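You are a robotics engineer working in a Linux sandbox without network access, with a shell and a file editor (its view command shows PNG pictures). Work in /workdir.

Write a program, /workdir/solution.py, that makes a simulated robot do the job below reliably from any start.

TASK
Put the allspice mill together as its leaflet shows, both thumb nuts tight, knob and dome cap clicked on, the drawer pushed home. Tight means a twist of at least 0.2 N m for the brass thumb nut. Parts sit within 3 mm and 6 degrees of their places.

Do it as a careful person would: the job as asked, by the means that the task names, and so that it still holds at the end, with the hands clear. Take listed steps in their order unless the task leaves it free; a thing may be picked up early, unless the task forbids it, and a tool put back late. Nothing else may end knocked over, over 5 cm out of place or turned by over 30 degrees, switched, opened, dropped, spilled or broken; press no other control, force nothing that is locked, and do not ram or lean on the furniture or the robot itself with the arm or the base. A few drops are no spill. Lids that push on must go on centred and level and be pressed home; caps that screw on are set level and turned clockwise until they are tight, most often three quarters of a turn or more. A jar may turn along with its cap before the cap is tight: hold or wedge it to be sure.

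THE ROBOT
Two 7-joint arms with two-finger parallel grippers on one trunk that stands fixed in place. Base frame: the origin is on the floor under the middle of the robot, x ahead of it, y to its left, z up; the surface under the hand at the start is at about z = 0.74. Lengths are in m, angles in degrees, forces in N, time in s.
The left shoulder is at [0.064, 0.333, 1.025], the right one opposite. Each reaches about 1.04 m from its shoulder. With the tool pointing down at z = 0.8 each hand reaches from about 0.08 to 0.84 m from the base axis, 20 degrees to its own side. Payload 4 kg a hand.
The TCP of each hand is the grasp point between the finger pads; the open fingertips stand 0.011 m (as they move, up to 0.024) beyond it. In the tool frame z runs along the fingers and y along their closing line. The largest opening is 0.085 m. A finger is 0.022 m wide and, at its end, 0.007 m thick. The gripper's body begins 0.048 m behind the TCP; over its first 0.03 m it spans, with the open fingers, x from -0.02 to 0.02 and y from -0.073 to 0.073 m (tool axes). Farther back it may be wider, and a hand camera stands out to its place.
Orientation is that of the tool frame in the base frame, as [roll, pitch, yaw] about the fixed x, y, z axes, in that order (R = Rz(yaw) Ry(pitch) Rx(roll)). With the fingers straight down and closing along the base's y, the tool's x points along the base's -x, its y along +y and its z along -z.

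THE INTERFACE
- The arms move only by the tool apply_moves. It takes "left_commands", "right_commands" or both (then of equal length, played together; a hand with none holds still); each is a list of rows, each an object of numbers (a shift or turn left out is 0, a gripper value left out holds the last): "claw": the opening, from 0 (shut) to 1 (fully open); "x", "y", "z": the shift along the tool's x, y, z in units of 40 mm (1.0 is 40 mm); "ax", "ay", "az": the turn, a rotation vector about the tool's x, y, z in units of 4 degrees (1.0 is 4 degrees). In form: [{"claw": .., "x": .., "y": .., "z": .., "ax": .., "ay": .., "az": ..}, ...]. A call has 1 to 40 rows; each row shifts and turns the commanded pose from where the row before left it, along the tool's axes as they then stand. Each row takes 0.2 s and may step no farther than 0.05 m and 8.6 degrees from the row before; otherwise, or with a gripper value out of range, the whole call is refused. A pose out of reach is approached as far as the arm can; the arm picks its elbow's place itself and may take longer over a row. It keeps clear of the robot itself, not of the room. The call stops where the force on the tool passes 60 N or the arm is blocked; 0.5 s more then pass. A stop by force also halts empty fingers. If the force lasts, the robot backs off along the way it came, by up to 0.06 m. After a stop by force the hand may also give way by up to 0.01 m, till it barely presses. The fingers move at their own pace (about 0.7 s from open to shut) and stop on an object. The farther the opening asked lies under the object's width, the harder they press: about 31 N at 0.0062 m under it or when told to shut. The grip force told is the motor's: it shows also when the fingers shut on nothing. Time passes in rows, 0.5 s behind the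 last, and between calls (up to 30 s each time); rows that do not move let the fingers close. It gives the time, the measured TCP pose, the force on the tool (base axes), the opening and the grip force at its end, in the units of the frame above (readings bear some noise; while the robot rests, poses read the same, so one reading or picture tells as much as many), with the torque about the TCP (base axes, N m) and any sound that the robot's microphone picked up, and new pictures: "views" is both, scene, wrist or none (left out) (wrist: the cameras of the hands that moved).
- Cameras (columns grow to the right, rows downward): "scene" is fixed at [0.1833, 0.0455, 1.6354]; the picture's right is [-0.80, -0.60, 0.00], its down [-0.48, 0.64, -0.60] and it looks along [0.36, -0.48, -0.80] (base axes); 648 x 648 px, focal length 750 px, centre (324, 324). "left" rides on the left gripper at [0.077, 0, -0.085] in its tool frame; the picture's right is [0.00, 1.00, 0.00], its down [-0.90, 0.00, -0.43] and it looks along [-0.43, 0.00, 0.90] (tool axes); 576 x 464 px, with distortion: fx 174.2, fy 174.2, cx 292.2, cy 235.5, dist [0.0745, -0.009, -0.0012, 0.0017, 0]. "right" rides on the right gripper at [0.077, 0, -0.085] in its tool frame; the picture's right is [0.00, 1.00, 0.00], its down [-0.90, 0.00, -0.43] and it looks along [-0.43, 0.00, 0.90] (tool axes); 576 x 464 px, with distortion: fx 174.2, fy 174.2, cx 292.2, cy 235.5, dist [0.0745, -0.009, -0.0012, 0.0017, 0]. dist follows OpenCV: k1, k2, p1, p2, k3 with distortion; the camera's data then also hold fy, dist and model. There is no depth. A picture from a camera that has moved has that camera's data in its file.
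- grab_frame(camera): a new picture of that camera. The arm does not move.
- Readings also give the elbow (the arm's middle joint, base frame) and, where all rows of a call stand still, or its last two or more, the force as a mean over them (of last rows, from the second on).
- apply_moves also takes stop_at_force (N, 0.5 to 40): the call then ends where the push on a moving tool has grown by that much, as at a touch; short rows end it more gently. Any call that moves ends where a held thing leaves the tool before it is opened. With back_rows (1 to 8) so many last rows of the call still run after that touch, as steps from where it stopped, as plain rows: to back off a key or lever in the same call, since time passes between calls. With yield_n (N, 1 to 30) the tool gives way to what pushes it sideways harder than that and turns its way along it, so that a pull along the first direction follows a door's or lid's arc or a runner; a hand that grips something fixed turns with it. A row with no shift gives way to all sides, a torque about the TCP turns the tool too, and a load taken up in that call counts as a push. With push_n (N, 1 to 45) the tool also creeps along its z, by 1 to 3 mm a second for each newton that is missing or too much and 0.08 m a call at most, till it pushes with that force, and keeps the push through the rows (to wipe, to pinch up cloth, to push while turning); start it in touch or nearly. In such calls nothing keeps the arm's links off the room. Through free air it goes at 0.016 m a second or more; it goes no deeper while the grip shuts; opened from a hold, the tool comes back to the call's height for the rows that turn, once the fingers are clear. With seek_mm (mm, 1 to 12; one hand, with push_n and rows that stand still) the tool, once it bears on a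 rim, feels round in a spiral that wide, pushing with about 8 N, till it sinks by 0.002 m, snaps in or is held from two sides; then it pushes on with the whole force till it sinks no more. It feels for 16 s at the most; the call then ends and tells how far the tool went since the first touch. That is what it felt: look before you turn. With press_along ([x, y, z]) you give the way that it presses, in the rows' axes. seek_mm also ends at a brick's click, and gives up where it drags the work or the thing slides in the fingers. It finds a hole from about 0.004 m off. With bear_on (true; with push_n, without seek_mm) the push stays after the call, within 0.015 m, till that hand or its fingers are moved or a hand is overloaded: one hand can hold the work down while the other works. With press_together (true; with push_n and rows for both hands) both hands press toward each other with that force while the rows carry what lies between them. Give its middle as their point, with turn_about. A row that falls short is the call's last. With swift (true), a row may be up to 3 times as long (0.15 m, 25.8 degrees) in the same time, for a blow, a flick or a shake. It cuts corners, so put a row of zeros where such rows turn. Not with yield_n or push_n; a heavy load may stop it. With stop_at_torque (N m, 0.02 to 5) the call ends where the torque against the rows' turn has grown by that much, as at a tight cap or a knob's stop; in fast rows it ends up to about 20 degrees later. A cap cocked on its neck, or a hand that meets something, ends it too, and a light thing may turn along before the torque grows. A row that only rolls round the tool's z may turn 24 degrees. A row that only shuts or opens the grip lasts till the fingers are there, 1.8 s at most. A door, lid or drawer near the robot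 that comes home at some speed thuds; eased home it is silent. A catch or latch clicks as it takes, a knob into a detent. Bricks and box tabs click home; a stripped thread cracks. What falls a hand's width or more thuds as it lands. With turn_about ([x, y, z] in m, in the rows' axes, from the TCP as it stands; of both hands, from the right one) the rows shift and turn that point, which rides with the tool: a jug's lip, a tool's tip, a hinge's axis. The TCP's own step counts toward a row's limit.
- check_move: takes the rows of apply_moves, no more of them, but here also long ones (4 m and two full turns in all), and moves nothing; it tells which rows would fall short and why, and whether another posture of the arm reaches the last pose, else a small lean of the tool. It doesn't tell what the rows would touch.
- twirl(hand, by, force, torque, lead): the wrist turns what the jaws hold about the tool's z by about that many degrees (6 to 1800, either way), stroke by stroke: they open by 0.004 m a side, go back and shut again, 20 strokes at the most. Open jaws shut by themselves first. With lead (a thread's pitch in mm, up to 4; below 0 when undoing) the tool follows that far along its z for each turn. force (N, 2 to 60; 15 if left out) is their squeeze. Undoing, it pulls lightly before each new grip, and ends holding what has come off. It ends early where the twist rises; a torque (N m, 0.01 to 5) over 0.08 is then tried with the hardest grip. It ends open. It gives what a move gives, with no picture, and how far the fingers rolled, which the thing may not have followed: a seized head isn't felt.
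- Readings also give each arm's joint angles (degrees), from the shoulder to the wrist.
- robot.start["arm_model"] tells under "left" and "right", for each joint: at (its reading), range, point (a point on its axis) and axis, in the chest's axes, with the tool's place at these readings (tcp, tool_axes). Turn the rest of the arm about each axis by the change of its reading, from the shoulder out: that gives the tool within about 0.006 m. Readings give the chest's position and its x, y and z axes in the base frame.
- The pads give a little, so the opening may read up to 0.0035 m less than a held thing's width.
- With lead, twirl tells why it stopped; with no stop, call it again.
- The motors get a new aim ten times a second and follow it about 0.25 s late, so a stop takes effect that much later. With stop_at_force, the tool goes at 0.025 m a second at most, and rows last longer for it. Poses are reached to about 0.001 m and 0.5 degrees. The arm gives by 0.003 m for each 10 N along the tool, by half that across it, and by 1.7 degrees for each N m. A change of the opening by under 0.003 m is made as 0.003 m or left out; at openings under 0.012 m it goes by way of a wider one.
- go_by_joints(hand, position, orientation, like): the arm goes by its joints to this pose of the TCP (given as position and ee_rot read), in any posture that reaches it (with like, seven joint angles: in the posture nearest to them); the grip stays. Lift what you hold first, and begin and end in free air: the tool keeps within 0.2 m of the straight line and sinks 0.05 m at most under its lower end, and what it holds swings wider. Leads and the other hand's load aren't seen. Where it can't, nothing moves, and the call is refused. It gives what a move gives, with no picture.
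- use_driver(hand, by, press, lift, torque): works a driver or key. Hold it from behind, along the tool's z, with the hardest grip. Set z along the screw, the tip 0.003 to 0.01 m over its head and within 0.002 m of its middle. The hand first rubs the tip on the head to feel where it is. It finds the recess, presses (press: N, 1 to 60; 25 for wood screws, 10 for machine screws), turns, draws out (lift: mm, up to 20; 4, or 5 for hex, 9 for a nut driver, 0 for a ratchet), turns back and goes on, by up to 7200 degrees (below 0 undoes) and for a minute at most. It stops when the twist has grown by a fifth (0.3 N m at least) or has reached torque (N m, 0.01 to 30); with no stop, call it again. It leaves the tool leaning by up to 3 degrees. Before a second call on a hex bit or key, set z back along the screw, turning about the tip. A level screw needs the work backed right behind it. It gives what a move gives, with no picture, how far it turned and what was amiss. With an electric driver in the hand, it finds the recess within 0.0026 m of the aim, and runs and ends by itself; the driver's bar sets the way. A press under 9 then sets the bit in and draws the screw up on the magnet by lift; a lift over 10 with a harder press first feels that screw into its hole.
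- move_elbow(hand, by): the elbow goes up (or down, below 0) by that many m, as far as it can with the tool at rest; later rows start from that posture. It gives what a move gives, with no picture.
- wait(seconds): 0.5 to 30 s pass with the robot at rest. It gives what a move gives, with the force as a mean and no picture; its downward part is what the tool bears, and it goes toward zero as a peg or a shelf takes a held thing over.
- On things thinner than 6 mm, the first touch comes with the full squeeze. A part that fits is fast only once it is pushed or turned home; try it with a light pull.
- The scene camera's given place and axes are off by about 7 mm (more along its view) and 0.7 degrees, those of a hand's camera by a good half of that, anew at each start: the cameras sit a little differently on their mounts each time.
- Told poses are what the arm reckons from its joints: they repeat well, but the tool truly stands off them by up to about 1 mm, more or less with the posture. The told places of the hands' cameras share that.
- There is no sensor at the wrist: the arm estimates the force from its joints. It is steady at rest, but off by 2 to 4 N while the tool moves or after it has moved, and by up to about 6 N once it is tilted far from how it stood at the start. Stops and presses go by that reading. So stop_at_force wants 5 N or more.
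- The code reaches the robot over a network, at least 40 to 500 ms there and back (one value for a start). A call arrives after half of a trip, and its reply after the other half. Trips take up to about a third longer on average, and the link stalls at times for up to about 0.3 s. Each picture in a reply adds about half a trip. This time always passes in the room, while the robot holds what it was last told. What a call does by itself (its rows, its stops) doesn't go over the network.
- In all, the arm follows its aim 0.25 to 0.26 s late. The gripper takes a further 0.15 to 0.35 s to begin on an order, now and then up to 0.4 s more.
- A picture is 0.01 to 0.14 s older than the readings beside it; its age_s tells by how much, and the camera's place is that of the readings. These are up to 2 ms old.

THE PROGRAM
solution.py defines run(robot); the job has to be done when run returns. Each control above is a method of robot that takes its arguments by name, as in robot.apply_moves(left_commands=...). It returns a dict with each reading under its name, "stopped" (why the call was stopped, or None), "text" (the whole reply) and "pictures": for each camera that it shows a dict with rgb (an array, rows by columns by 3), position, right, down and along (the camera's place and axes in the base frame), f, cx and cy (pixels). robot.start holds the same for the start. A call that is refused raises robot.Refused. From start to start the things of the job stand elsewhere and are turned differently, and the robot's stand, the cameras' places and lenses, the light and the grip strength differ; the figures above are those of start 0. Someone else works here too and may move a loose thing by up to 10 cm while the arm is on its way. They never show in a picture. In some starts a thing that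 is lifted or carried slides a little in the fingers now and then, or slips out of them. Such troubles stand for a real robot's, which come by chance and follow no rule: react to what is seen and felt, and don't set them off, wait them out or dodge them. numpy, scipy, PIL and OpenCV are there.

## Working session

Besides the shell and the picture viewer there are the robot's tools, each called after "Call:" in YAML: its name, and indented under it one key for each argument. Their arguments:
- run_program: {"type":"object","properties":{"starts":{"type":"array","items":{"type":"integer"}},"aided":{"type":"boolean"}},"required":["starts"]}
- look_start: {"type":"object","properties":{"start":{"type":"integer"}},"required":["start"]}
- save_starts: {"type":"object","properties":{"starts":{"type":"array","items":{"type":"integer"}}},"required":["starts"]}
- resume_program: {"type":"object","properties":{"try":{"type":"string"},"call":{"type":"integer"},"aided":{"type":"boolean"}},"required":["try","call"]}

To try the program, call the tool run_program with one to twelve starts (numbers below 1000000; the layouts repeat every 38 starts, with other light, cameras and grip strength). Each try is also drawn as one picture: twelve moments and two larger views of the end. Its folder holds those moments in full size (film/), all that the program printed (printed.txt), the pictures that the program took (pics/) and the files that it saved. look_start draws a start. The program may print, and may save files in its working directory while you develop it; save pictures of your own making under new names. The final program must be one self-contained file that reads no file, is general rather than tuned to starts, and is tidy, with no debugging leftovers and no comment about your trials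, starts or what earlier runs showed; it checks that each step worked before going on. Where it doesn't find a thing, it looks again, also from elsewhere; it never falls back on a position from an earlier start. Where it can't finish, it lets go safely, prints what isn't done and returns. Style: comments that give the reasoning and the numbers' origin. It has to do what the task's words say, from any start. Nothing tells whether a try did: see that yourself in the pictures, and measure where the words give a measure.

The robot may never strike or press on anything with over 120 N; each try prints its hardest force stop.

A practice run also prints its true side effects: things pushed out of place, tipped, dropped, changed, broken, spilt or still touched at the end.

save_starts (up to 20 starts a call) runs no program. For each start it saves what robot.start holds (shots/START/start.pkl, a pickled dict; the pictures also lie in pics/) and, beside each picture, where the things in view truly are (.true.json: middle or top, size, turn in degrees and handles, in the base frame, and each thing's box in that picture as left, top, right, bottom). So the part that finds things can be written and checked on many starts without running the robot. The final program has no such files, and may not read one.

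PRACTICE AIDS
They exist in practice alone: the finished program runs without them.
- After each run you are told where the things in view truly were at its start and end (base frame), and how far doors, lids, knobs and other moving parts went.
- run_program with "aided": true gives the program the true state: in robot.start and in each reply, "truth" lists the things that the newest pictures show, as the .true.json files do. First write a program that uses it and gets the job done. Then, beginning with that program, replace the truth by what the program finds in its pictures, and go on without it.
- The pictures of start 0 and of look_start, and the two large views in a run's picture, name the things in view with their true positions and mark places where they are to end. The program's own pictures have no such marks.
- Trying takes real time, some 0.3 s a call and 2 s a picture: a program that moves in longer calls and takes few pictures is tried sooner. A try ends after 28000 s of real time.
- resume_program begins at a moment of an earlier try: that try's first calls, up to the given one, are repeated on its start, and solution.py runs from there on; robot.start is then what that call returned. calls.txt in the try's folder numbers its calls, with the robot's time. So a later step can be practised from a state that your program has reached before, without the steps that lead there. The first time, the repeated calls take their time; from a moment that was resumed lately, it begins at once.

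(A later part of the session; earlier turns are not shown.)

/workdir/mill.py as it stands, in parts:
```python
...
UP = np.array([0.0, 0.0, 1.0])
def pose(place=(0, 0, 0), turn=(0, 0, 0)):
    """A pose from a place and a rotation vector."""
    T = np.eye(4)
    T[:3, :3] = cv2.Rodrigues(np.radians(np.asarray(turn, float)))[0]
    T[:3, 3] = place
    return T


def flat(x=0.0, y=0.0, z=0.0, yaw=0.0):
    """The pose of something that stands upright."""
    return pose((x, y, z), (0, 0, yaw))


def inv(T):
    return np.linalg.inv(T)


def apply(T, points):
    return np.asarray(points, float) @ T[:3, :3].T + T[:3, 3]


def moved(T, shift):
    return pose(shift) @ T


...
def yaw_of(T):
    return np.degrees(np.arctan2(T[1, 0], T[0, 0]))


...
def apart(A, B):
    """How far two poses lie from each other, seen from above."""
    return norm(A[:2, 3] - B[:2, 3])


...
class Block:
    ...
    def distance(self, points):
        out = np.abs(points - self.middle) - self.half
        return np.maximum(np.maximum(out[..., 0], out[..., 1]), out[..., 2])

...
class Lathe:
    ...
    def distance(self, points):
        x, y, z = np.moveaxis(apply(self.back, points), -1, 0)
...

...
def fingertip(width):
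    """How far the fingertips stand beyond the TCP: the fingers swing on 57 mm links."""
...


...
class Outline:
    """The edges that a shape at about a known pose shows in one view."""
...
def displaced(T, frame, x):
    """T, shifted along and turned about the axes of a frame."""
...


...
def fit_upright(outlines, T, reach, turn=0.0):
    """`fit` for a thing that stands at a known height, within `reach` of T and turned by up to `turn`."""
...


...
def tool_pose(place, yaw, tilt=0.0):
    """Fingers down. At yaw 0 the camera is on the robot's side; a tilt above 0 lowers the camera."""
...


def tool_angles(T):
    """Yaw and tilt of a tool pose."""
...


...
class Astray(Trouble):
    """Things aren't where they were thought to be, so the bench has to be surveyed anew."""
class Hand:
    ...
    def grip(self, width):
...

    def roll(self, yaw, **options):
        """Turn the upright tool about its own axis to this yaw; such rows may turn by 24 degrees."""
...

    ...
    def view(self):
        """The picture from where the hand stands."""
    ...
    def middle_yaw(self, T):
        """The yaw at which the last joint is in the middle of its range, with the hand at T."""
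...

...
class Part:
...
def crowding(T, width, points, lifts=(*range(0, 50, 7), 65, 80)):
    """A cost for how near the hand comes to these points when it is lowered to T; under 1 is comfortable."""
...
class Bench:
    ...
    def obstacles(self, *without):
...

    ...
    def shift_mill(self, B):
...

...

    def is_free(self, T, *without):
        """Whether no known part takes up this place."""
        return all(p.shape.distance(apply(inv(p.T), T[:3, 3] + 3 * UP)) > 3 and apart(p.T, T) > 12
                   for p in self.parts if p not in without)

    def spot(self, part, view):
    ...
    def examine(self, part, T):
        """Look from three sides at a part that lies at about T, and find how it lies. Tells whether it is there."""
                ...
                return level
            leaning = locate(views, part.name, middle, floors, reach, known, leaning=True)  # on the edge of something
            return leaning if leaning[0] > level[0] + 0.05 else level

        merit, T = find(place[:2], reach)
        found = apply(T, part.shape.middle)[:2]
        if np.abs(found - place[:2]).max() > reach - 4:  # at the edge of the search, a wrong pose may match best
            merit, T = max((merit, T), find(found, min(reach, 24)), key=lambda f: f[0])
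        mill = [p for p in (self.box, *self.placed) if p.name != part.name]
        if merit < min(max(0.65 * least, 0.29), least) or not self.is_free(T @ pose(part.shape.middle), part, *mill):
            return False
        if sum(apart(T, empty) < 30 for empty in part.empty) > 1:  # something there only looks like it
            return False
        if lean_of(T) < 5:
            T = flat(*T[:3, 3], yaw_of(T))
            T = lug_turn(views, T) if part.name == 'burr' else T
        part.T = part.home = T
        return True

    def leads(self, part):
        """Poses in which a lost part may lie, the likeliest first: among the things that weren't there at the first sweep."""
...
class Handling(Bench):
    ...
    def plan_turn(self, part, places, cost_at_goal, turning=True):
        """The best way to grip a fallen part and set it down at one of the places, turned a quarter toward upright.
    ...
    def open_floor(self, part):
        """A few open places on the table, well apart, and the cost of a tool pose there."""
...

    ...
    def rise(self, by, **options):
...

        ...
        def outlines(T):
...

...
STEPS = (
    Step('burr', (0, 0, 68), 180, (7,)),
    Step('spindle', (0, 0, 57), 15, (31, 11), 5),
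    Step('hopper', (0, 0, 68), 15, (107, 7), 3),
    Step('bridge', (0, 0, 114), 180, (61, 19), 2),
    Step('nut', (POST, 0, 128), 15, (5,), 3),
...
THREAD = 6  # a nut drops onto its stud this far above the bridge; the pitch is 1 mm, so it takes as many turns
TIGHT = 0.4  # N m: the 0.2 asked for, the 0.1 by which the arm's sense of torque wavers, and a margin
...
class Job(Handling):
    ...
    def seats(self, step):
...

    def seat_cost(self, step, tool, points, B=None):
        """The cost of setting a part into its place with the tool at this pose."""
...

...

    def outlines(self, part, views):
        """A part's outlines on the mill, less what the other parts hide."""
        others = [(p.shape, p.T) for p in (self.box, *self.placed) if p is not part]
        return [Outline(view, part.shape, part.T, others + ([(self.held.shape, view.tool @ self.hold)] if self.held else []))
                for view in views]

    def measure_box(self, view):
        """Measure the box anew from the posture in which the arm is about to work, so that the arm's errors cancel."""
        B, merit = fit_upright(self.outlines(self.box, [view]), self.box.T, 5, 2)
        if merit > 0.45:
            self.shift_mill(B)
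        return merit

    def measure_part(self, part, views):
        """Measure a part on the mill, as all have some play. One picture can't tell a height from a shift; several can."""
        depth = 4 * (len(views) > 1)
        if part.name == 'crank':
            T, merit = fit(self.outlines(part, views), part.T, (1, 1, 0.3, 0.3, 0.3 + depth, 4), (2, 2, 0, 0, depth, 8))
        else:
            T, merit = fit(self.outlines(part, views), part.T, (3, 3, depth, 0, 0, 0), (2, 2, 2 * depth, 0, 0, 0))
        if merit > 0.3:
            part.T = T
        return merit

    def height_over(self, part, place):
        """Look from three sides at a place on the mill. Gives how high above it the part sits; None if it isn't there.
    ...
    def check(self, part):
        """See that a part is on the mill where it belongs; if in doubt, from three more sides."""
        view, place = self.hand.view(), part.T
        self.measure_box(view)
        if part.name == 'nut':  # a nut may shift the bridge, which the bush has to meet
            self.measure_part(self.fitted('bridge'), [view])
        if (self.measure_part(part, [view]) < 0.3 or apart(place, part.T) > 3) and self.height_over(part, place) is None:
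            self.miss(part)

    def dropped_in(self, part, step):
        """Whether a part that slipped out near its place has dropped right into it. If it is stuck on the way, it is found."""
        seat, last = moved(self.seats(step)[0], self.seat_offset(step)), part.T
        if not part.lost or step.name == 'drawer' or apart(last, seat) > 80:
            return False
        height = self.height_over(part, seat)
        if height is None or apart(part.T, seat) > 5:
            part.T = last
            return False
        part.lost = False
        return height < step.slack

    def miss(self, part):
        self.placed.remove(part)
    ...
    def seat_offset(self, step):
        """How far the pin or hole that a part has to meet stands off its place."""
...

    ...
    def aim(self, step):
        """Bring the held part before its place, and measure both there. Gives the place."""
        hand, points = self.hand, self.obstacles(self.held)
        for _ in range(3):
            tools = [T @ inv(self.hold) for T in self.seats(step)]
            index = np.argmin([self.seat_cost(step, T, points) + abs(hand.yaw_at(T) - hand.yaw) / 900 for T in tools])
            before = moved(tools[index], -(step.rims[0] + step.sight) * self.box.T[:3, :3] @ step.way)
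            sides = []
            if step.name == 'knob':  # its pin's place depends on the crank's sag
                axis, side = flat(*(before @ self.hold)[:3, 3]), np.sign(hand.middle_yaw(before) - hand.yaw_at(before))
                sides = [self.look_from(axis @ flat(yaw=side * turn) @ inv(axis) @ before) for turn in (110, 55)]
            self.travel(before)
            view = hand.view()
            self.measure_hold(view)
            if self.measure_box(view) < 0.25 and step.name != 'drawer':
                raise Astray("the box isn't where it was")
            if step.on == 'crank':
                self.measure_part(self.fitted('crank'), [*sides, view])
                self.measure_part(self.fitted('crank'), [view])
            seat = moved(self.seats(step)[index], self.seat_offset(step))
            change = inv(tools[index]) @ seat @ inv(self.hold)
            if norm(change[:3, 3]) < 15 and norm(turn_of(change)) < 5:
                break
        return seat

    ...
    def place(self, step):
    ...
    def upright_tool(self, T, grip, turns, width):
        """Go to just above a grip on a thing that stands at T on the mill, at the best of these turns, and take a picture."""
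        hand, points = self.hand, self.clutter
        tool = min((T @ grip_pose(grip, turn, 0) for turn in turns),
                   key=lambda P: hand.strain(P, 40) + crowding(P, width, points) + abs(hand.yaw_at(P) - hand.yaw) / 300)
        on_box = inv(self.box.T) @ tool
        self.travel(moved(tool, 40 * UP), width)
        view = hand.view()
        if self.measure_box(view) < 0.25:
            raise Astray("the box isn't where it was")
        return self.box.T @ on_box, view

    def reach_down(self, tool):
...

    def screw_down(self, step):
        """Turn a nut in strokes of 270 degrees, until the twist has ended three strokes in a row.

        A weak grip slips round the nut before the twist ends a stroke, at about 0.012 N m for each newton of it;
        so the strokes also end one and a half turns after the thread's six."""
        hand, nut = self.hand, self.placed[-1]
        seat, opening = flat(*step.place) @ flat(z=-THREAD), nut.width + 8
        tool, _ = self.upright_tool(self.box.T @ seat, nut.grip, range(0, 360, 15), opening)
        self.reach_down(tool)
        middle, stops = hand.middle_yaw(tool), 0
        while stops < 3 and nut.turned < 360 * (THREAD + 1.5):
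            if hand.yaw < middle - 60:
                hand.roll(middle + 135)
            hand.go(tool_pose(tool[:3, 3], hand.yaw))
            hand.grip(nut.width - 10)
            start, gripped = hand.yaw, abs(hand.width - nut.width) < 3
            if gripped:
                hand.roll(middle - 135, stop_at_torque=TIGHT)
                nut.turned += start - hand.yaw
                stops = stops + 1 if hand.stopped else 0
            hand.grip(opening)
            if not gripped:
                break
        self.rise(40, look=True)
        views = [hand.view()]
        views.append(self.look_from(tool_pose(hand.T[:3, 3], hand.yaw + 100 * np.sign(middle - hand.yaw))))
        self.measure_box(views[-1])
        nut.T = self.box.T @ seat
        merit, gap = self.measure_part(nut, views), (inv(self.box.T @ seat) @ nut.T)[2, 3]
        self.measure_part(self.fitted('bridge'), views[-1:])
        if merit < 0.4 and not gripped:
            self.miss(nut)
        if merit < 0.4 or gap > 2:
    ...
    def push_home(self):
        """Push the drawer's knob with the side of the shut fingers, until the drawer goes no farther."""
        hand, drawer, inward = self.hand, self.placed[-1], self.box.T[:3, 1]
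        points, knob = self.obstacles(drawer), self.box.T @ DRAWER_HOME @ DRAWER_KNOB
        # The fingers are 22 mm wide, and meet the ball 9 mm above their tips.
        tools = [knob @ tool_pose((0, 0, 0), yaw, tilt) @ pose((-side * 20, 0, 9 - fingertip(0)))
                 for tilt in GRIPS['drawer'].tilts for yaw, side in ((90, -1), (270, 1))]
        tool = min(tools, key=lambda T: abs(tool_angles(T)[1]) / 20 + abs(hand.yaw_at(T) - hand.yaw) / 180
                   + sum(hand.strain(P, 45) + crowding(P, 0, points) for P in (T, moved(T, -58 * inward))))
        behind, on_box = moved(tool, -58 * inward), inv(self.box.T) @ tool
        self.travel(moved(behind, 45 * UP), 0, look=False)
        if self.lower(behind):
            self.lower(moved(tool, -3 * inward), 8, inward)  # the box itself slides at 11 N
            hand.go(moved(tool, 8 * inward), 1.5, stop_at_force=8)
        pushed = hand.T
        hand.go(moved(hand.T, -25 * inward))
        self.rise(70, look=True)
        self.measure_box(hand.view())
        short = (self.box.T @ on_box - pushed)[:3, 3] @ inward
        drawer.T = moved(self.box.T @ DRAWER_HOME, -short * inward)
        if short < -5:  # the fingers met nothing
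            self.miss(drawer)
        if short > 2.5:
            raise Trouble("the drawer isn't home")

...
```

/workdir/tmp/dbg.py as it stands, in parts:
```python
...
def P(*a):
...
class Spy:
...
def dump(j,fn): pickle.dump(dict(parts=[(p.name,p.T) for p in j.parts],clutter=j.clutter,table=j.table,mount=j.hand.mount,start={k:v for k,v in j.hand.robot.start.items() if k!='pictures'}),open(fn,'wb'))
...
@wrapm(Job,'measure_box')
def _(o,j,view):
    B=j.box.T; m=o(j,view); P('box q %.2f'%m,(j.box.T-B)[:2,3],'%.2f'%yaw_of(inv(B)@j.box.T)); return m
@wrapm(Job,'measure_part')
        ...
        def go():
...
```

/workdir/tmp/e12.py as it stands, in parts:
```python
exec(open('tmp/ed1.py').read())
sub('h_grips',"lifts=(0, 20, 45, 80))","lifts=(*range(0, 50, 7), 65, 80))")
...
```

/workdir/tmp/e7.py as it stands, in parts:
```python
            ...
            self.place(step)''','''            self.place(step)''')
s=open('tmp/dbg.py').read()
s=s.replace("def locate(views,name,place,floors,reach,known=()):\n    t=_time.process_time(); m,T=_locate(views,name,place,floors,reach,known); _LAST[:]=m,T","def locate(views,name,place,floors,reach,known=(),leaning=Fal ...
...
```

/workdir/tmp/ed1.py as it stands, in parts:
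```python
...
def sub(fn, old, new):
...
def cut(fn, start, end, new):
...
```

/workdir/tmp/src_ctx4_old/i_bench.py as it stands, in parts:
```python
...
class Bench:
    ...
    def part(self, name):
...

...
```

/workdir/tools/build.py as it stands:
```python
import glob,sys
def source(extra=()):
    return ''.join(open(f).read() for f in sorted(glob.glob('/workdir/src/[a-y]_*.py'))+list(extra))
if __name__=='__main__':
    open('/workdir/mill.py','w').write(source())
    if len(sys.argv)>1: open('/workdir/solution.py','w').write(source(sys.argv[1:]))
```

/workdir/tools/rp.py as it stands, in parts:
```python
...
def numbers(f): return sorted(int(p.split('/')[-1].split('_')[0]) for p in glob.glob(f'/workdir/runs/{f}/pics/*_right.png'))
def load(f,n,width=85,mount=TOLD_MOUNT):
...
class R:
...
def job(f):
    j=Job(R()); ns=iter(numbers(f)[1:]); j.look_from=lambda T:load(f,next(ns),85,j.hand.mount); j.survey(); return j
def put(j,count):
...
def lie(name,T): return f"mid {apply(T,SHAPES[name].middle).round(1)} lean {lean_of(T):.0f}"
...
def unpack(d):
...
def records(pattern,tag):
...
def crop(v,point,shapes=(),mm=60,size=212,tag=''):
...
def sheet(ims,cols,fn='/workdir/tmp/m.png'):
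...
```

```bash
cd /workdir; export OMP_NUM_THREADS=1 OPENBLAS_NUM_THREADS=1; cat > tmp/e13.py <<'EOF'
exec(open('tmp/ed1.py').read())
cut('k_job',"    def measure_box(self, view):","    def measure_part(",'''    def measure_box(self, view, in_sight=True):
        """Measure the box anew from the posture in which the arm is about to work, so that the arm's errors cancel.

        In plain sight it matches by 0.5 and more. If it doesn't, it may have been pushed, and a wider search follows."""
        before, merits = self.box.T, []
        in_sight = in_sight and abs(self.hand.tilt) < 45
        for reach, turn, enough in ((5, 2, 0.45), (48, 24, 1), (5, 4, 0.55))[:3 if in_sight else 1]:
            B, merit = fit_upright(self.outlines(self.box, [view]), self.box.T, reach, turn)
            self.shift_mill(B)
            if merit > enough:
                return
            merits.append(merit)
        self.shift_mill(before)
        if in_sight and merits[0] < 0.33:
            raise Astray("the box isn't where it was")

''')
sub('k_job',"""            if self.measure_box(view) < 0.25 and step.name != 'drawer':
                raise Astray("the box isn't where it was")
""","""            self.measure_box(view, step.name != 'drawer')
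""")
sub('k_job',"""        if self.measure_box(view) < 0.25:
            raise Astray("the box isn't where it was")
""","""        self.measure_box(view)
""")
sub('k_job',"        self.measure_box(hand.view())\n","        self.measure_box(hand.view(), in_sight=False)\n")
EOF
cat tmp/ed1.py; python3 tmp/e13.py; python3 tools/build.py; cat > tmp/h3.py <<'EOF'
exec(open('/workdir/tools/rp.py').read())
import time
rng=np.random.default_rng(0); j=Job(R()); res=[]
recs=[d for p in ('029_start22','029_start32','026_start47','026_start64') for d in records(p,'check')]
for d in recs[::3]:
    v=unpack(d['view'][-1]); ps=[(Part(n,T),pl,h) for n,T,pl,h in d['parts']]
    j.box=ps[0][0]; j.placed=[p for p,pl,h in ps if pl]; j.held=next((p for p,pl,h in ps if h),None); j.hold=d['hold']; j.hand.tilt=tool_angles(v.tool)[1]
    B=j.box.T; out=[]
    for dist in (12,25,45,90):
        a=rng.uniform(0,6.28); j.shift_mill(moved(B@flat(yaw=rng.uniform(-1,1)*dist/2.2),(dist*np.cos(a),dist*np.sin(a),0))); B1=j.box.T; t=time.time()
        m0=fit_upright(j.outlines(j.box,[v]),B1,5,2)[1]
        try: j.measure_box(v); r='%.1f/%.1f'%(apart(j.box.T,B),abs(yaw_of(inv(B)@j.box.T)))
        except Astray: r='astray'
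        out.append(f'{m0:.2f} {r} ({time.time()-t:.1f}s)'); j.shift_mill(B)
    print(d['run'][4:],d['name'],' | '.join(out),flush=True)
EOF
timeout 500 python3 tmp/h3.py
```

```text
def _p(fn): return fn if '/' in fn else f'/workdir/src/{fn}.py'
def sub(fn, old, new):
    fn=_p(fn); s=open(fn).read()
    assert s.count(old)==1, (fn, s.count(old), old)
    open(fn,'w').write(s.replace(old,new))
def cut(fn, start, end, new):
    fn=_p(fn); s=open(fn).read(); a=s.index(start); b=s.index(end,a) if end else len(s)
    open(fn,'w').write(s[:a]+new+s[b:])
start22 burr 0.22 0.0/0.0 (4.1s) | 0.13 0.0/0.0 (4.4s) | 0.08 0.0/0.0 (4.6s) | 0.06 astray (5.5s)
start22 bridge 0.41 0.0/0.0 (1.6s) | -0.07 0.1/0.0 (1.4s) | 0.02 0.0/0.0 (1.5s) | -0.05 astray (1.0s)
start22 nut 0.48 3.2/0.1 (0.1s) | 0.22 0.0/0.0 (1.9s) | 0.08 0.0/0.0 (2.0s) | -0.01 astray (1.4s)
start22 nut 0.49 4.5/3.6 (0.1s) | 0.15 0.0/0.0 (1.4s) | 0.07 0.0/0.0 (2.0s) | -0.04 astray (2.4s)
start22 bush 0.35 0.0/0.0 (1.5s) | 0.45 0.0/0.0 (1.7s) | 0.13 0.0/0.0 (1.8s) | 0.12 astray (2.1s)
start22 crank 0.44 0.0/0.0 (1.9s) | 0.07 0.0/0.0 (2.0s) | 0.13 0.0/0.0 (1.7s) | -0.02 astray (1.3s)
start22 crank 0.60 6.3/0.1 (0.1s) | 0.12 0.0/0.0 (1.6s) | 0.03 0.0/0.0 (1.6s) | 0.01 astray (1.1s)
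start32 spindle 0.27 0.3/0.0 (1.3s) | 0.14 0.1/0.0 (1.6s) | 0.24 astray (1.0s) | 0.04 astray (1.9s)
start32 bridge 0.43 0.0/0.0 (2.1s) | 0.11 0.0/0.0 (1.9s) | 0.12 0.0/0.0 (2.0s) | 0.01 astray (1.4s)
start32 bridge 0.33 0.0/0.0 (1.9s) | 0.34 0.0/0.0 (1.4s) | 0.11 0.0/0.0 (1.9s) | 0.02 astray (2.0s)
start32 nut 0.50 10.4/0.1 (0.1s) | 0.17 0.0/0.0 (1.5s) | 0.08 0.0/0.0 (1.4s) | 0.03 astray (1.8s)
start32 ring 0.41 0.0/0.0 (1.6s) | 0.10 0.0/0.0 (1.4s) | 0.16 0.0/0.0 (1.2s) | -0.03 astray (1.2s)
start32 crank 0.32 0.0/0.0 (0.9s) | 0.20 0.0/0.0 (1.0s) | 0.27 0.0/0.0 (1.0s) | 0.11 astray (0.9s)
start32 crank 0.23 0.1/0.0 (0.8s) | 0.12 0.1/0.0 (1.4s) | 0.24 0.0/0.0 (1.2s) | 0.04 astray (1.5s)
start47 spindle 0.25 0.0/0.0 (1.6s) | 0.17 0.0/0.0 (1.4s) | 0.10 astray (1.6s) | 0.04 astray (1.8s)
start47 bridge 0.27 0.0/0.0 (1.5s) | 0.31 0.0/0.0 (1.7s) | 0.04 0.0/0.0 (1.0s) | -0.02 astray (1.9s)
start47 bridge 0.27 0.0/0.0 (2.1s) | 0.13 0.1/0.0 (1.8s) | 0.11 0.0/0.0 (1.8s) | -0.04 astray (1.6s)
start47 nut 0.51 8.3/0.1 (0.1s) | 0.14 0.1/0.0 (2.7s) | 0.09 0.0/0.0 (1.4s) | 0.03 astray (2.3s)
start47 ring 0.32 3.0/0.1 (1.5s) | 0.28 3.1/0.0 (1.8s) | -0.04 3.1/0.0 (1.5s) | 0.11 astray (1.7s)
start47 crank 0.54 5.1/0.3 (0.1s) | 0.09 0.1/0.1 (0.8s) | 0.27 0.1/0.0 (1.1s) | 0.03 astray (1.4s)
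start47 crank 0.40 2.0/1.2 (1.3s) | 0.14 0.2/0.2 (1.5s) | 0.12 2.0/1.1 (1.7s) | 0.01 astray (1.0s)
start47 crank 0.10 0.8/0.5 (1.1s) | 0.08 0.1/0.0 (1.3s) | -0.09 2.7/0.5 (0.9s) | 0.02 astray (1.7s)
start64 burr 0.28 0.0/0.0 (4.1s) | 0.10 0.0/0.0 (4.6s) | 0.10 0.0/0.0 (5.3s) | 0.03 astray (2.9s)
start64 bridge 0.45 6.7/0.0 (0.1s) | 0.06 0.0/0.0 (1.7s) | 0.17 0.0/0.0 (1.9s) | 0.10 astray (2.5s)
start64 nut 0.34 0.0/0.0 (1.8s) | 0.45 18.9/0.1 (0.1s) | 0.19 0.0/0.0 (2.0s) | 0.07 astray (2.7s)
start64 nut 0.46 8.3/0.0 (0.1s) | 0.14 0.0/0.0 (2.5s) | 0.04 0.0/0.0 (3.9s) | 0.01 astray (2.2s)
start64 bush 0.24 0.0/0.0 (1.4s) | 0.16 0.2/0.1 (1.3s) | 0.07 0.0/0.0 (1.2s) | -0.05 astray (1.4s)
start64 crank 0.52 5.0/3.3 (0.1s) | 0.15 0.0/0.0 (0.9s) | 0.25 0.0/0.0 (0.9s) | 0.02 astray (0.8s)
start64 crank 0.30 0.0/0.0 (1.3s) | 0.18 0.0/0.0 (1.3s) | 0.13 0.0/0.0 (1.6s) | 0.05 astray (2.1s)
start64 crank 0.49 5.6/0.3 (0.1s) | 0.18 0.0/0.0 (0.9s) | -0.01 0.0/0.0 (1.0s) | -0.03 astray (0.9s)
```

```bash
cd /workdir; export OMP_NUM_THREADS=1 OPENBLAS_NUM_THREADS=1; cat > tmp/e14.py <<'EOF'
exec(open('tmp/ed1.py').read())
cut('k_job',"    def outlines(self, part, views):","    def measure_part(",'''    def outlines(self, part, views, change=np.eye(4)):
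        """A part's outlines on the mill, less what the other parts hide; with `change`, on a mill that is so displaced."""
        others = [(p.shape, change @ p.T) for p in (self.box, *self.placed) if p is not part]
        held = [(self.held.shape, self.hold)] if self.held else []
        return [Outline(view, part.shape, change @ part.T, others + [(shape, view.tool @ T) for shape, T in held])
                for view in views]

    def measure_box(self, view, in_sight=True):
        """Measure the box anew from the posture in which the arm is about to work, so that the arm's errors cancel.

        In plain sight it matches by 0.5 and more, and within a millimetre of where it was. If not, it has been pushed."""
        def fitted(B, reach, turn):
            return fit_upright(self.outlines(self.box, [view], B @ inv(self.box.T)), B, reach, turn)

        B, merit = fitted(self.box.T, 5, 2)
        if in_sight and abs(self.hand.tilt) < 45 and (merit < 0.45 or apart(B, self.box.T) > 2):
            elsewhere, better = fitted(fitted(self.box.T, 48, 24)[0], 5, 4)
            if better > max(merit, 0.55):
                B, merit = elsewhere, better
            if merit < 0.33:
                raise Astray("the box isn't where it was")
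        if merit > 0.45:
            self.shift_mill(B)

''')
cut('k_job',"    def screw_down(self, step):","        self.rise(40, look=True)",'''    def screw_down(self, step):
        """Turn a nut through the thread's six turns and on until it is tight; then feel in short strokes that it is.

        A weak grip slips round the tight nut, at about 0.012 N m for each newton of it, before the twist ends a stroke.
        Slipping on for long would walk the box away; hence the count of the turns, and the short strokes."""
        hand, nut = self.hand, self.placed[-1]
        seat, opening = flat(*step.place) @ flat(z=-THREAD), nut.width + 8
        tool, _ = self.upright_tool(self.box.T @ seat, nut.grip, range(0, 360, 15), opening)
        self.reach_down(tool)
        middle, stops = hand.middle_yaw(tool), 0
        while stops < 3 and nut.turned < 360 * (THREAD + 1):
            if hand.yaw < middle - 60:
                hand.roll(middle + 135)
            hand.go(tool_pose(tool[:3, 3], hand.yaw))
            hand.grip(nut.width - 10)
            start, gripped = hand.yaw, abs(hand.width - nut.width) < 3
            if gripped:
                left = 360 * THREAD + 70 - nut.turned  # from the first touch to tight takes up to 40 degrees
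                hand.roll(max(middle - 135, start - max(left, 45)), stop_at_torque=TIGHT if left > 10 else FELT)
                nut.turned += start - hand.yaw
                stops = stops + 1 if hand.stopped else 0
            hand.grip(opening)
            if not gripped:
                break
''')
sub('k_job',"SAG = 5 ","FELT = 0.17  # N m: less than the weakest grip gives, more than the sense of torque wavers\nSAG = 5 ")
sub('k_job',"""        seat, last = moved(self.seats(step)[0], self.seat_offset(step)), part.T
        if not part.lost or step.name == 'drawer' or apart(last, seat) > 80:
            return False
        height = self.height_over(part, seat)
        if height is None or apart(part.T, seat) > 5:
            part.T = last
            return False
        part.lost = False
        return height < step.slack
""","""        seat, last = moved(self.seats(step)[0], self.seat_offset(step)), part.T
        if not part.lost or step.name == 'drawer' or apart(last, seat) > 80:
            return False
        sunk = THREAD / 2 * (step.name == 'nut')  # it may be anywhere on its thread
        height = self.height_over(part, moved(seat, -sunk * UP))
        if height is None or apart(part.T, seat) > 5:
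            part.T = last
            return False
        part.lost = False
        return height - sunk < step.slack
""")
sub('tmp/dbg.py',"""def _(o,j,view):
    B=j.box.T; m=o(j,view); P('box q %.2f'%m,""","""def _(o,j,view,*a,**k):
    B=j.box.T; m=fit_upright(j.outlines(j.box,[view]),B,5,2)[1]; o(j,view,*a,**k); P('box q %.2f'%m,""")
EOF
python3 tmp/e14.py; python3 tools/build.py; timeout 500 python3 tmp/h3.py | awk '{print $1,$2,$3,$4,$7,$8,$11,$12,$15,$16}' | column -c 200
```

```text
bash: column: command not found
```

```bash
cd /workdir; cat src/g_recognise.py | sed -n 95,245p
```

```text
# The poses in which a part comes to rest on a flat top. The second is a quarter turn from upright.
UPRIGHT, LYING, UPTURNED = (pose(turn=(0, turn, 0)) for turn in (0, -90, 180))
RESTS = {name: [UPRIGHT, LYING, UPTURNED] for name in ROUND} | dict(
    burr=[UPRIGHT, LYING @ flat(yaw=90), UPTURNED],  # with its lugs to the sides
    spindle=[UPRIGHT, pose(turn=(0, -95, 0))],  # on its cone's rim and its tip
    hopper=[UPRIGHT, LYING],  # these three are alike from above and below
    ring=[UPRIGHT, LYING],
    bridge=[UPRIGHT],
    box=[UPRIGHT],
    crank=[UPRIGHT, LYING, pose(turn=(0, 184, 0)), *[pose(turn=(turn, 0, 0)) for turn in (90, -90)]],
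    drawer=[flat(yaw=90), pose(turn=(-90, 0, 0)), UPTURNED, *[pose(turn=(0, turn, 0)) for turn in (90, -90)]])
LONG = dict(spindle=80, bridge=30, crank=30, drawer=30)  # they often lie with one end on something, as steeply as this


def rough_poses(views, name, place, floor, rest, reach, steepest):
    """A part's poses in one rest near a place, one for each coarse turn and lean, with their rough scores and headings."""
    shape, long = SHAPES[name], name in LONG
    shifts = np.insert(grid(*[(reach, 2 + 2 * long)] * 2), 2, 0, axis=1)
    turns = name not in ROUND or abs(rest[2, 2]) < 0.5

    def laid(lean, yaw):
        T = flat(*place, 0, yaw) @ pose(turn=(0, lean, 0)) @ rest @ pose(-shape.middle)
        return moved(T, (floor - apply(T, shape.points)[:, 2].min()) * UP)

    for lean, yaw in itertools.product(grid((steepest * turns, 10 if long else 15))[:, 0], range(0, 360 if turns else 1, 30)):
        outlines = [o for o in best_outlines(views, shape, laid(lean, yaw), count=3) if len(o.points) >= 8]
        if outlines:
            yaws = yaw + grid((12 * turns, 6 if long else 10))[:, 0]
            scores = np.array([match(outlines, laid(lean, finer), shifts) for finer in yaws])
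            i, j = np.unravel_index(scores.argmax(), scores.shape)
            yield scores[i, j], moved(laid(lean, yaws[i]), shifts[j]), yaws[i], turns, floor


def locate(views, name, place, floors, reach, known=(), leaning=False):
    """Fit a part near a place, in any pose in which it can rest on one of the floors. Gives its merit and pose.

    All poses are tried roughly first, a long part's in pictures of half the size; the best are then fitted closely."""
    shape, long, tries, others = SHAPES[name], name in LONG, [], []
    shrunk, steepest = [view.shrunk(1 + long) for view in views], LONG.get(name, 75 * leaning)
    for floor, rest in itertools.product(floors, RESTS[name]):
        around_it = Block(*[around(10)] * 3).corners() + (*place, floor + (30 if name == 'spindle' else 14))
        open_views = [view for view in shrunk if hidden(around_it, view.camera[:3, 3], known).mean() < 0.6]
        found = sorted(rough_poses(open_views, name, place, floor, rest, reach, steepest), key=lambda f: -f[0])
        tries, others = tries + found[:1], others + found[1:]
    best = 0.0, 0.0, flat(*place, floors[0])
    for _, T, yaw, turns, floor in tries + sorted(others, key=lambda f: -f[0])[:8]:
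        outlines, leans = best_outlines(views, shape, T, known, 3), long or leaning
        spread = (3, 3, 0.5 + 3 * leans, 3 * leans * turns, (2 + 4 * leans) * turns, 10 * turns)
        search = (2, 2, 2 * leans, 0, 4 * leans * turns, 4 * turns)
        T, merit = fit(outlines, T, spread, search, flat(*apply(T, shape.middle), yaw))
        if merit:
            points = apply(T, shape.points)
            gaps = [points[:, 2] - floors[0]] + [other.distance(apply(inv(P), points)) for other, P in known]
            sunk = max(-np.min(gaps) - 1.5, 0)  # into the table or another thing, which cannot be
            merit = merit * (1 - off_tint(name, outlines, T)) - sunk / 20
            # A match counts for more the more edges it explains: an upturned nut also has all that an upright one has.
            weight = np.sqrt(np.mean([len(o.points) * o.spacing for o in outlines]))
            best = max(best, ((merit - 0.1) * weight, merit, T), key=lambda b: b[0])
    return best[1:]


def without(view, *fields):
    """The view without the edges that run the same way as those in one of these edge fields."""
    way = view.field / (norm(view.field) + 1e-3)[..., None]
    explained = np.max([np.sum(way * field, axis=2) for field in fields], axis=0)
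    return view.but(field=view.field * np.clip(1 - 1.5 * explained, 0, 1)[..., None])


def without_known(view, known):
    """The view without the edges of the known things."""
    field = np.zeros_like(view.field)
    for shape, T in known:
        uv, normals = with_normals(*Outline(view, shape, T, [k for k in known if k[1] is not T]).draw(T))
        for (u, v), value in zip(uv, doubled(normals)):
            cv2.circle(field, (round(u), round(v)), 2, value.tolist(), -1)
    return without(view, field)


def without_old(view, earlier, table, taken):
    """The view without the edges that an earlier picture from its place shows, to within a pixel.

    `taken` are the points of things that stood in the earlier picture, and have been moved since."""
    old = earlier.field.copy()
    for points in taken:
        hull = cv2.convexHull(earlier.project(points).astype(np.int32))
        cv2.polylines(cv2.fillConvexPoly(old, hull, 0), [hull], True, 0, 4)
    ground = np.insert(grid((200, 50), (200, 50)) + view.camera[:2, 3], 2, table, axis=1)
    warp = cv2.findHomography(earlier.project(ground), view.project(ground))[0]
    old = cv2.warpPerspective(old, warp, view.free.shape[::-1])
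    return without(view, *[np.roll(old, shift, (0, 1)) for shift in grid((1, 1), (1, 1))])


def new_things(views, region, z, radius, count):
    """The places in a region at which most of the views' edges fall together on the plane z, within this radius."""
    plan = Plan([view.but(rgb=norm(view.field) ** 2) for view in views], region)
    edges, total = 0, 0.01
    for strength, weight in plan.layers(z):
        edges, total = edges + strength * weight, total + weight
    edges = cv2.GaussianBlur(edges / total, None, 0.7 * radius / CELL)
    j, i = np.nonzero((edges == ndimage.maximum_filter(edges, int(radius) + 1)) & (edges > 0.1 * edges.max()))
    return [plan.origin + CELL * np.array([i[k], j[k]]) for k in np.argsort(-edges[j, i])[:count]]


def stereo_points(a, b, table, known):
    """Points above the table, from two views that were taken side by side at the same height.

    Laid on the table's plane, the two pictures differ only by a shift along the line between the cameras,
    and the shift grows with a point's height."""
    eye, other = a.camera[:3, 3], b.camera[:3, 3]
    frame = flat(eye[0], eye[1], table, np.degrees(np.arctan2(*(other - eye)[1::-1])))
    xs, ys = np.meshgrid(np.arange(-560, 480, CELL), np.arange(-480, 480, CELL))
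    ground = apply(frame, np.dstack([xs, ys, 0 * xs]))
    pictures, free = [], []
    for view in (a, b):
        uv = view.project(ground)
        pictures.append(np.uint8(np.log(sample(view.rgb, uv) + 25.0) * 100 - 320))
        mask = view.free.copy()
        for points in known:  # with 4 pixels around them
            hull = cv2.convexHull(view.project(points).astype(np.int32))
            cv2.polylines(cv2.fillConvexPoly(mask, hull, 0), [hull], True, 0, 9)
        free.append(sample(mask, uv, cv2.INTER_NEAREST) * (apply(inv(view.camera), ground)[..., 2] > 100))
    # 92 cells of shift are a height of about 220 mm.
    matcher = cv2.StereoSGBM_create(-4, 96, 5, P1=300, P2=2400, disp12MaxDiff=1, preFilterCap=31,
                                    uniquenessRatio=15, speckleWindowSize=60, speckleRange=2)
    shift = matcher.compute(*pictures) / 16
    sharp = np.abs(cv2.Scharr(pictures[0], cv2.CV_32F, 1, 0, scale=1 / 32)).max(axis=2) > 4  # more than wood grain
    j, i = np.nonzero((shift > 1) & sharp & (free[0] > 0))
    both = free[1][j, (i - shift[j, i]).astype(int)] > 0
    ground, shift = ground[j[both], i[both]], shift[j[both], i[both]] * CELL
    return ground + (shift / (shift + norm(other - eye)))[:, None] * (eye - ground)


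def relief(views, table, known=()):
    """The tops of all that stands on the table, one point for each 5 mm square; `known` are things to leave out."""
    clouds = [stereo_points(a, b, table, known) for a, b in zip(views, views[1:]) if 60 < apart(a.camera, b.camera) < 130]
    low, high = np.array([*BENCH, (table + 8, table + 240)]).T + [(50, -50, 0), (50, 150, 0)]
    votes = np.zeros(np.int32((high - low) / 5) + 1, np.uint8)
    for points in clouds:
        votes[tuple(np.int32((points[((points > low) & (points < high)).all(axis=1)] - low) / 5).T)] += 1
    # A mismatch is a small patch, or is seen in one pair only: keep the larger ones in which several pairs agree.
    patches, count = ndimage.label(votes, np.ones((3, 3, 3)))
    size, agreed = (np.bincount(patches[votes > n], minlength=count + 1) for n in (0, 1))
    real = (size >= 40) & (agreed >= 3)
    tops = (real[patches] * (np.arange(votes.shape[2]) + 1)).max(axis=2)
    i, j = np.nonzero(tops)
    return low + 5 * np.c_[i + 0.5, j + 0.5, tops[i, j] - 0.5]
```

```bash
cd /workdir; export OMP_NUM_THREADS=1 OPENBLAS_NUM_THREADS=1; (timeout 400 python3 tmp/h3.py | awk '{print $1,$2,$3,$4,$7,$8,$11,$12,$15,$16}' | paste - - > tmp/h3.txt &) ; python3 - <<'EOF'
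import json,glob
import numpy as np
for f in sorted(glob.glob('/workdir/runs/034_start157/pics/*_right.json'))[24:90]:
    j=json.load(open(f)); print(f.split('/')[-1][:3], np.round(np.array(j['position'])*1000).astype(int), end=' | ')
EOF
sed -n 25,100p runs/034_start157/calls.txt | awk '{printf "%s:%s ", $1,$2}'
```

```text
034 [ 567 -589  910] | 040 [ 695 -423  956] | 046 [ 696 -423  963] | 048 [ 802 -160  990] | 054 [ 783 -201 1049] | 055 [ 420 -166 1073] | 057 [ 420 -256 1074] | 058 [ 420 -346 1074] | 059 [ 420 -436 1073] | 060 [ 420 -526 1074] | 062 [ 420 -616 1074] | 063 [ 420 -706 1074] | 064 [ 420 -796 1073] | 065 [ 589 -728 1074] | 067 [ 638 -651 1074] | 068 [ 677 -568 1075] | 069 [ 703 -480 1074] | 070 [ 717 -388 1074] | 072 [ 718 -297 1074] | 073 [ 706 -206 1074] | 074 [ 682 -116 1074] | 075 [ 569 -206 1074] | 077 [ 569 -116 1074] | 078 [ 570  -26 1074] | 079 [ 547   42 1074] | 080 [ 722 -253  968] | 082 [ 800 -146  967] | 083 [679 -88 966] | 084 [ 707 -154 1038] | 086 [ 808 -225 1038] | 087 [ 731 -323 1038] | 088 [ 687 -395  996] | 090 [ 784 -345  982] | 091 [ 684 -259  981] | 092 [ 681 -261 1040] | 094 [ 783 -348 1038] | 095 [ 679 -432 1039] | 096 [ 421  -11 1072] | 098 [ 421 -102 1073] | 099 [ 421 -193 1074] | 100 [ 419 -282 1074] | 101 [ 420 -372 1074] | 102 [ 420 -462 1074] | 103 [ 419 -553 1074] | 104 [ 420 -642 1074] | 105 [ 665 -596 1075] | 106 [ 696 -508 1073] | 108 [ 713 -419 1074] | 109 [ 719 -326 1074] | 110 [ 711 -235 1074] | 111 [ 692 -145 1074] | 112 [ 659  -59 1073] | 113 [ 615   22 1074] | 114 [ 569  -52 1075] | 115 [ 570   38 1074] | 116 [ 569  127 1074] | 118 [ 546  196 1074] | 119 [ 420 -166 1074] | 120 [ 421 -257 1073] | 121 [ 419 -346 1074] | 122 [ 419 -436 1075] | 124 [ 421 -526 1074] | 125 [ 420 -616 1074] | 126 [ 420 -706 1074] | 127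 [ 420 -796 1074] | 128 [ 590 -729 1073] | 25:85.9 26:88.9 27:90.5 28:92.0 29:96.4 30:97.5 31:98.9 32:100.3 33:101.6 34:102.6 35:108.8 36:111.8 37:113.4 38:114.7 39:116.9 40:123.3 41:125.4 42:127.5 43:129.5 44:131.6 45:133.7 46:135.8 47:137.8 48:140.4 49:142.5 50:144.7 51:146.8 52:148.9 53:151.1 54:153.2 55:155.3 56:157.7 57:159.6 58:161.5 59:163.5 60:196.7 61:201.1 62:205.4 63:222.8 64:227.1 65:231.5 66:263.5 67:267.8 68:272.2 69:292.6 70:297.0 71:301.3 72:338.0 73:340.2 74:342.3 75:344.5 76:346.6 77:348.5 78:350.7 79:352.6 80:355.2 81:357.4 82:359.5 83:361.6 84:363.7 85:365.9 86:368.0 87:370.1 88:372.5 89:374.4 90:376.4 91:378.3 92:391.5 93:393.7 94:395.6 95:397.5 96:399.5 97:401.4 98:403.5 99:405.7 100:408.3 
```

```bash
cd /workdir; export OMP_NUM_THREADS=1 OPENBLAS_NUM_THREADS=1; cat > tmp/i1.py <<'EOF'
exec(open('/workdir/tools/rp.py').read())
import time
f='034_start157'; j=job(f); put(j,1); part=next(p for p in j.loose if p.name=='spindle'); part.lost=True
pickle.dump({k:v for k,v in j.__dict__.items() if k not in('hand','look_from')}|dict(mount=j.hand.mount),open('/workdir/tmp/i1.pkl','wb'))
_loc=mill.locate
def loc(views,name,place,floors,reach,known=(),leaning=False):
    t=time.time(); m,T=_loc(views,name,place,floors,reach,known,leaning); print('  locate',len(views),np.round(place),np.round(floors),reach,'%.2f'%m,lie(name,T),'%.0f'%np.degrees(np.arctan2(T[1,2],T[0,2])),'%.1fs'%(time.time()-t),flush=True); return m,T
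mill.locate=loc
ns=iter([n for n in numbers(f) if n>=55]); j.look_from=lambda T:load(f,next(ns),85,j.hand.mount)
L=j.leads(part)
views=[load(f,n,85,j.hand.mount) for n in (80,82,83)]
j.look_round=lambda *a:views
print(j.examine(part,L[0]), lie('spindle',part.T))
sheet([crop(v,np.array([706,-171,776.]),[(part.shape,L[0])],170,420) for v in views],3)
EOF
python3 tmp/i1.py; cat tmp/h3.txt
```

```text
  locate 20 [ 740. -164.] [740. 756.] 25.7 0.18 mid [ 714.6 -168.4  773.8] lean 79 -169 13.6s
  locate 20 [ 697. -348.] [740. 807.] 25.7 0.00 mid [ 697.5 -347.9  798.7] lean 0 0 8.5s
  locate 20 [ 743. -254.] [740. 756. 807.] 25.7 0.13 mid [ 735.6 -234.9  854.3] lean 37 -109 20.5s
  locate 3 [ 715. -168.] [740. 756.] 24 0.42 mid [ 705.9 -170.   776.8] lean 79 -168 14.6s
False mid [ 757.  -202.2  803.7] lean 0
```

View /workdir/tmp/m.png

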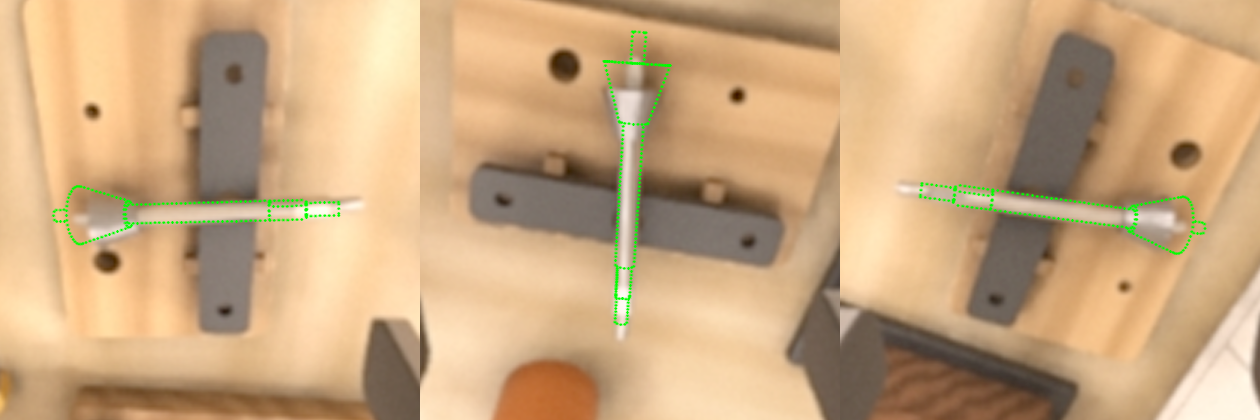

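```bash
cd /workdir; export OMP_NUM_THREADS=1 OPENBLAS_NUM_THREADS=1; cat > tmp/e15.py <<'EOF'
exec(open('tmp/ed1.py').read())
sub('i_bench',"""        mill = [p for p in (self.box, *self.placed) if p.name != part.name]
        if merit < min(max(0.65 * least, 0.29), least) or not self.is_free(T @ pose(part.shape.middle), part, *mill):
            return False
""","""        rivals = [p for p in self.parts if p is not part and (p in self.loose or p.name == part.name)]
        if merit < min(max(0.65 * least, 0.29), least):
            return False
        if any(p.shape.distance(apply(inv(p.T) @ T, part.shape.middle)) < 0 for p in rivals):  # that part is what was seen
            return False
""")
sub('i_bench',"""    def is_free(self, T, *without):
        \"\"\"Whether no known part takes up this place.\"\"\"
        return all(p.shape.distance(apply(inv(p.T), T[:3, 3] + 3 * UP)) > 3 and apart(p.T, T) > 12
                   for p in self.parts if p not in without)
""","""    def is_free(self, T):
        \"\"\"Whether no known part takes up this place.\"\"\"
        return all(p.shape.distance(apply(inv(p.T), T[:3, 3] + 3 * UP)) > 3 and apart(p.T, T) > 12 for p in self.parts)
""")
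EOF
python3 tmp/e15.py; python3 tools/build.py; grep -n "is_free" src/*.py; cat > tmp/i2.py <<'EOF'
exec(open('/workdir/tools/rp.py').read())
f='034_start157'; j=Job(R()); d=pickle.load(open('/workdir/tmp/i1.pkl','rb')); j.hand.mount=d.pop('mount'); j.__dict__.update(d); part=next(p for p in j.loose if p.name=='spindle')
views=[load(f,n,85,j.hand.mount) for n in (80,82,83)]
j.look_round=lambda *a:views
T=flat(714.6,-168.4,773.8,-169)@pose(turn=(0,79,0))@pose(-part.shape.middle)
print(j.examine(part,T), lie('spindle',part.T)); part.lost=False
step=STEPS[1]; points=j.obstacles(part)
for k in range(3):
    cost,w,tool,goal=j.plan_turn(part,[j.seats(step)[0][:3,3]],lambda tool:j.seat_cost(step,tool,points))
    print(cost,w,tool[:3,3],np.round(tool_angles(tool)),np.round(tool_angles(goal)),'on part',apply(inv(part.T)@tool,(0,0,fingertip(w))),'crowd',crowding(tool,w+part.room,points))
    part.misses.append(tool)
print(j.plan_turn(part,*j.open_floor(part),turning=False)[0])
EOF
python3 tmp/i2.py; cat tmp/h3.txt
```

```text
src/i_bench.py:134:            if self.lacks(name) and self.is_free(T):
src/i_bench.py:192:    def is_free(self, T):
True mid [ 705.7 -170.   775.5] lean 82
1.9791304820591278 8 [ 669.82 -177.36  792.16] [-168.  -35.] [89. 47.] on part [-6.53  0.55 80.83] crowd 0.2522600601581954
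2.8485676270682165 8 [ 654.23 -180.56  793.5 ] [-168.  -40.] [89. 42.] on part [-5.97  0.5  95.28] crowd 0.0
4.979130482059128 8 [ 669.82 -177.36  792.16] [-168.  -35.] [89. 47.] on part [-6.53  0.55 80.83] crowd 0.2522600601581954
1.4552475634968098
```

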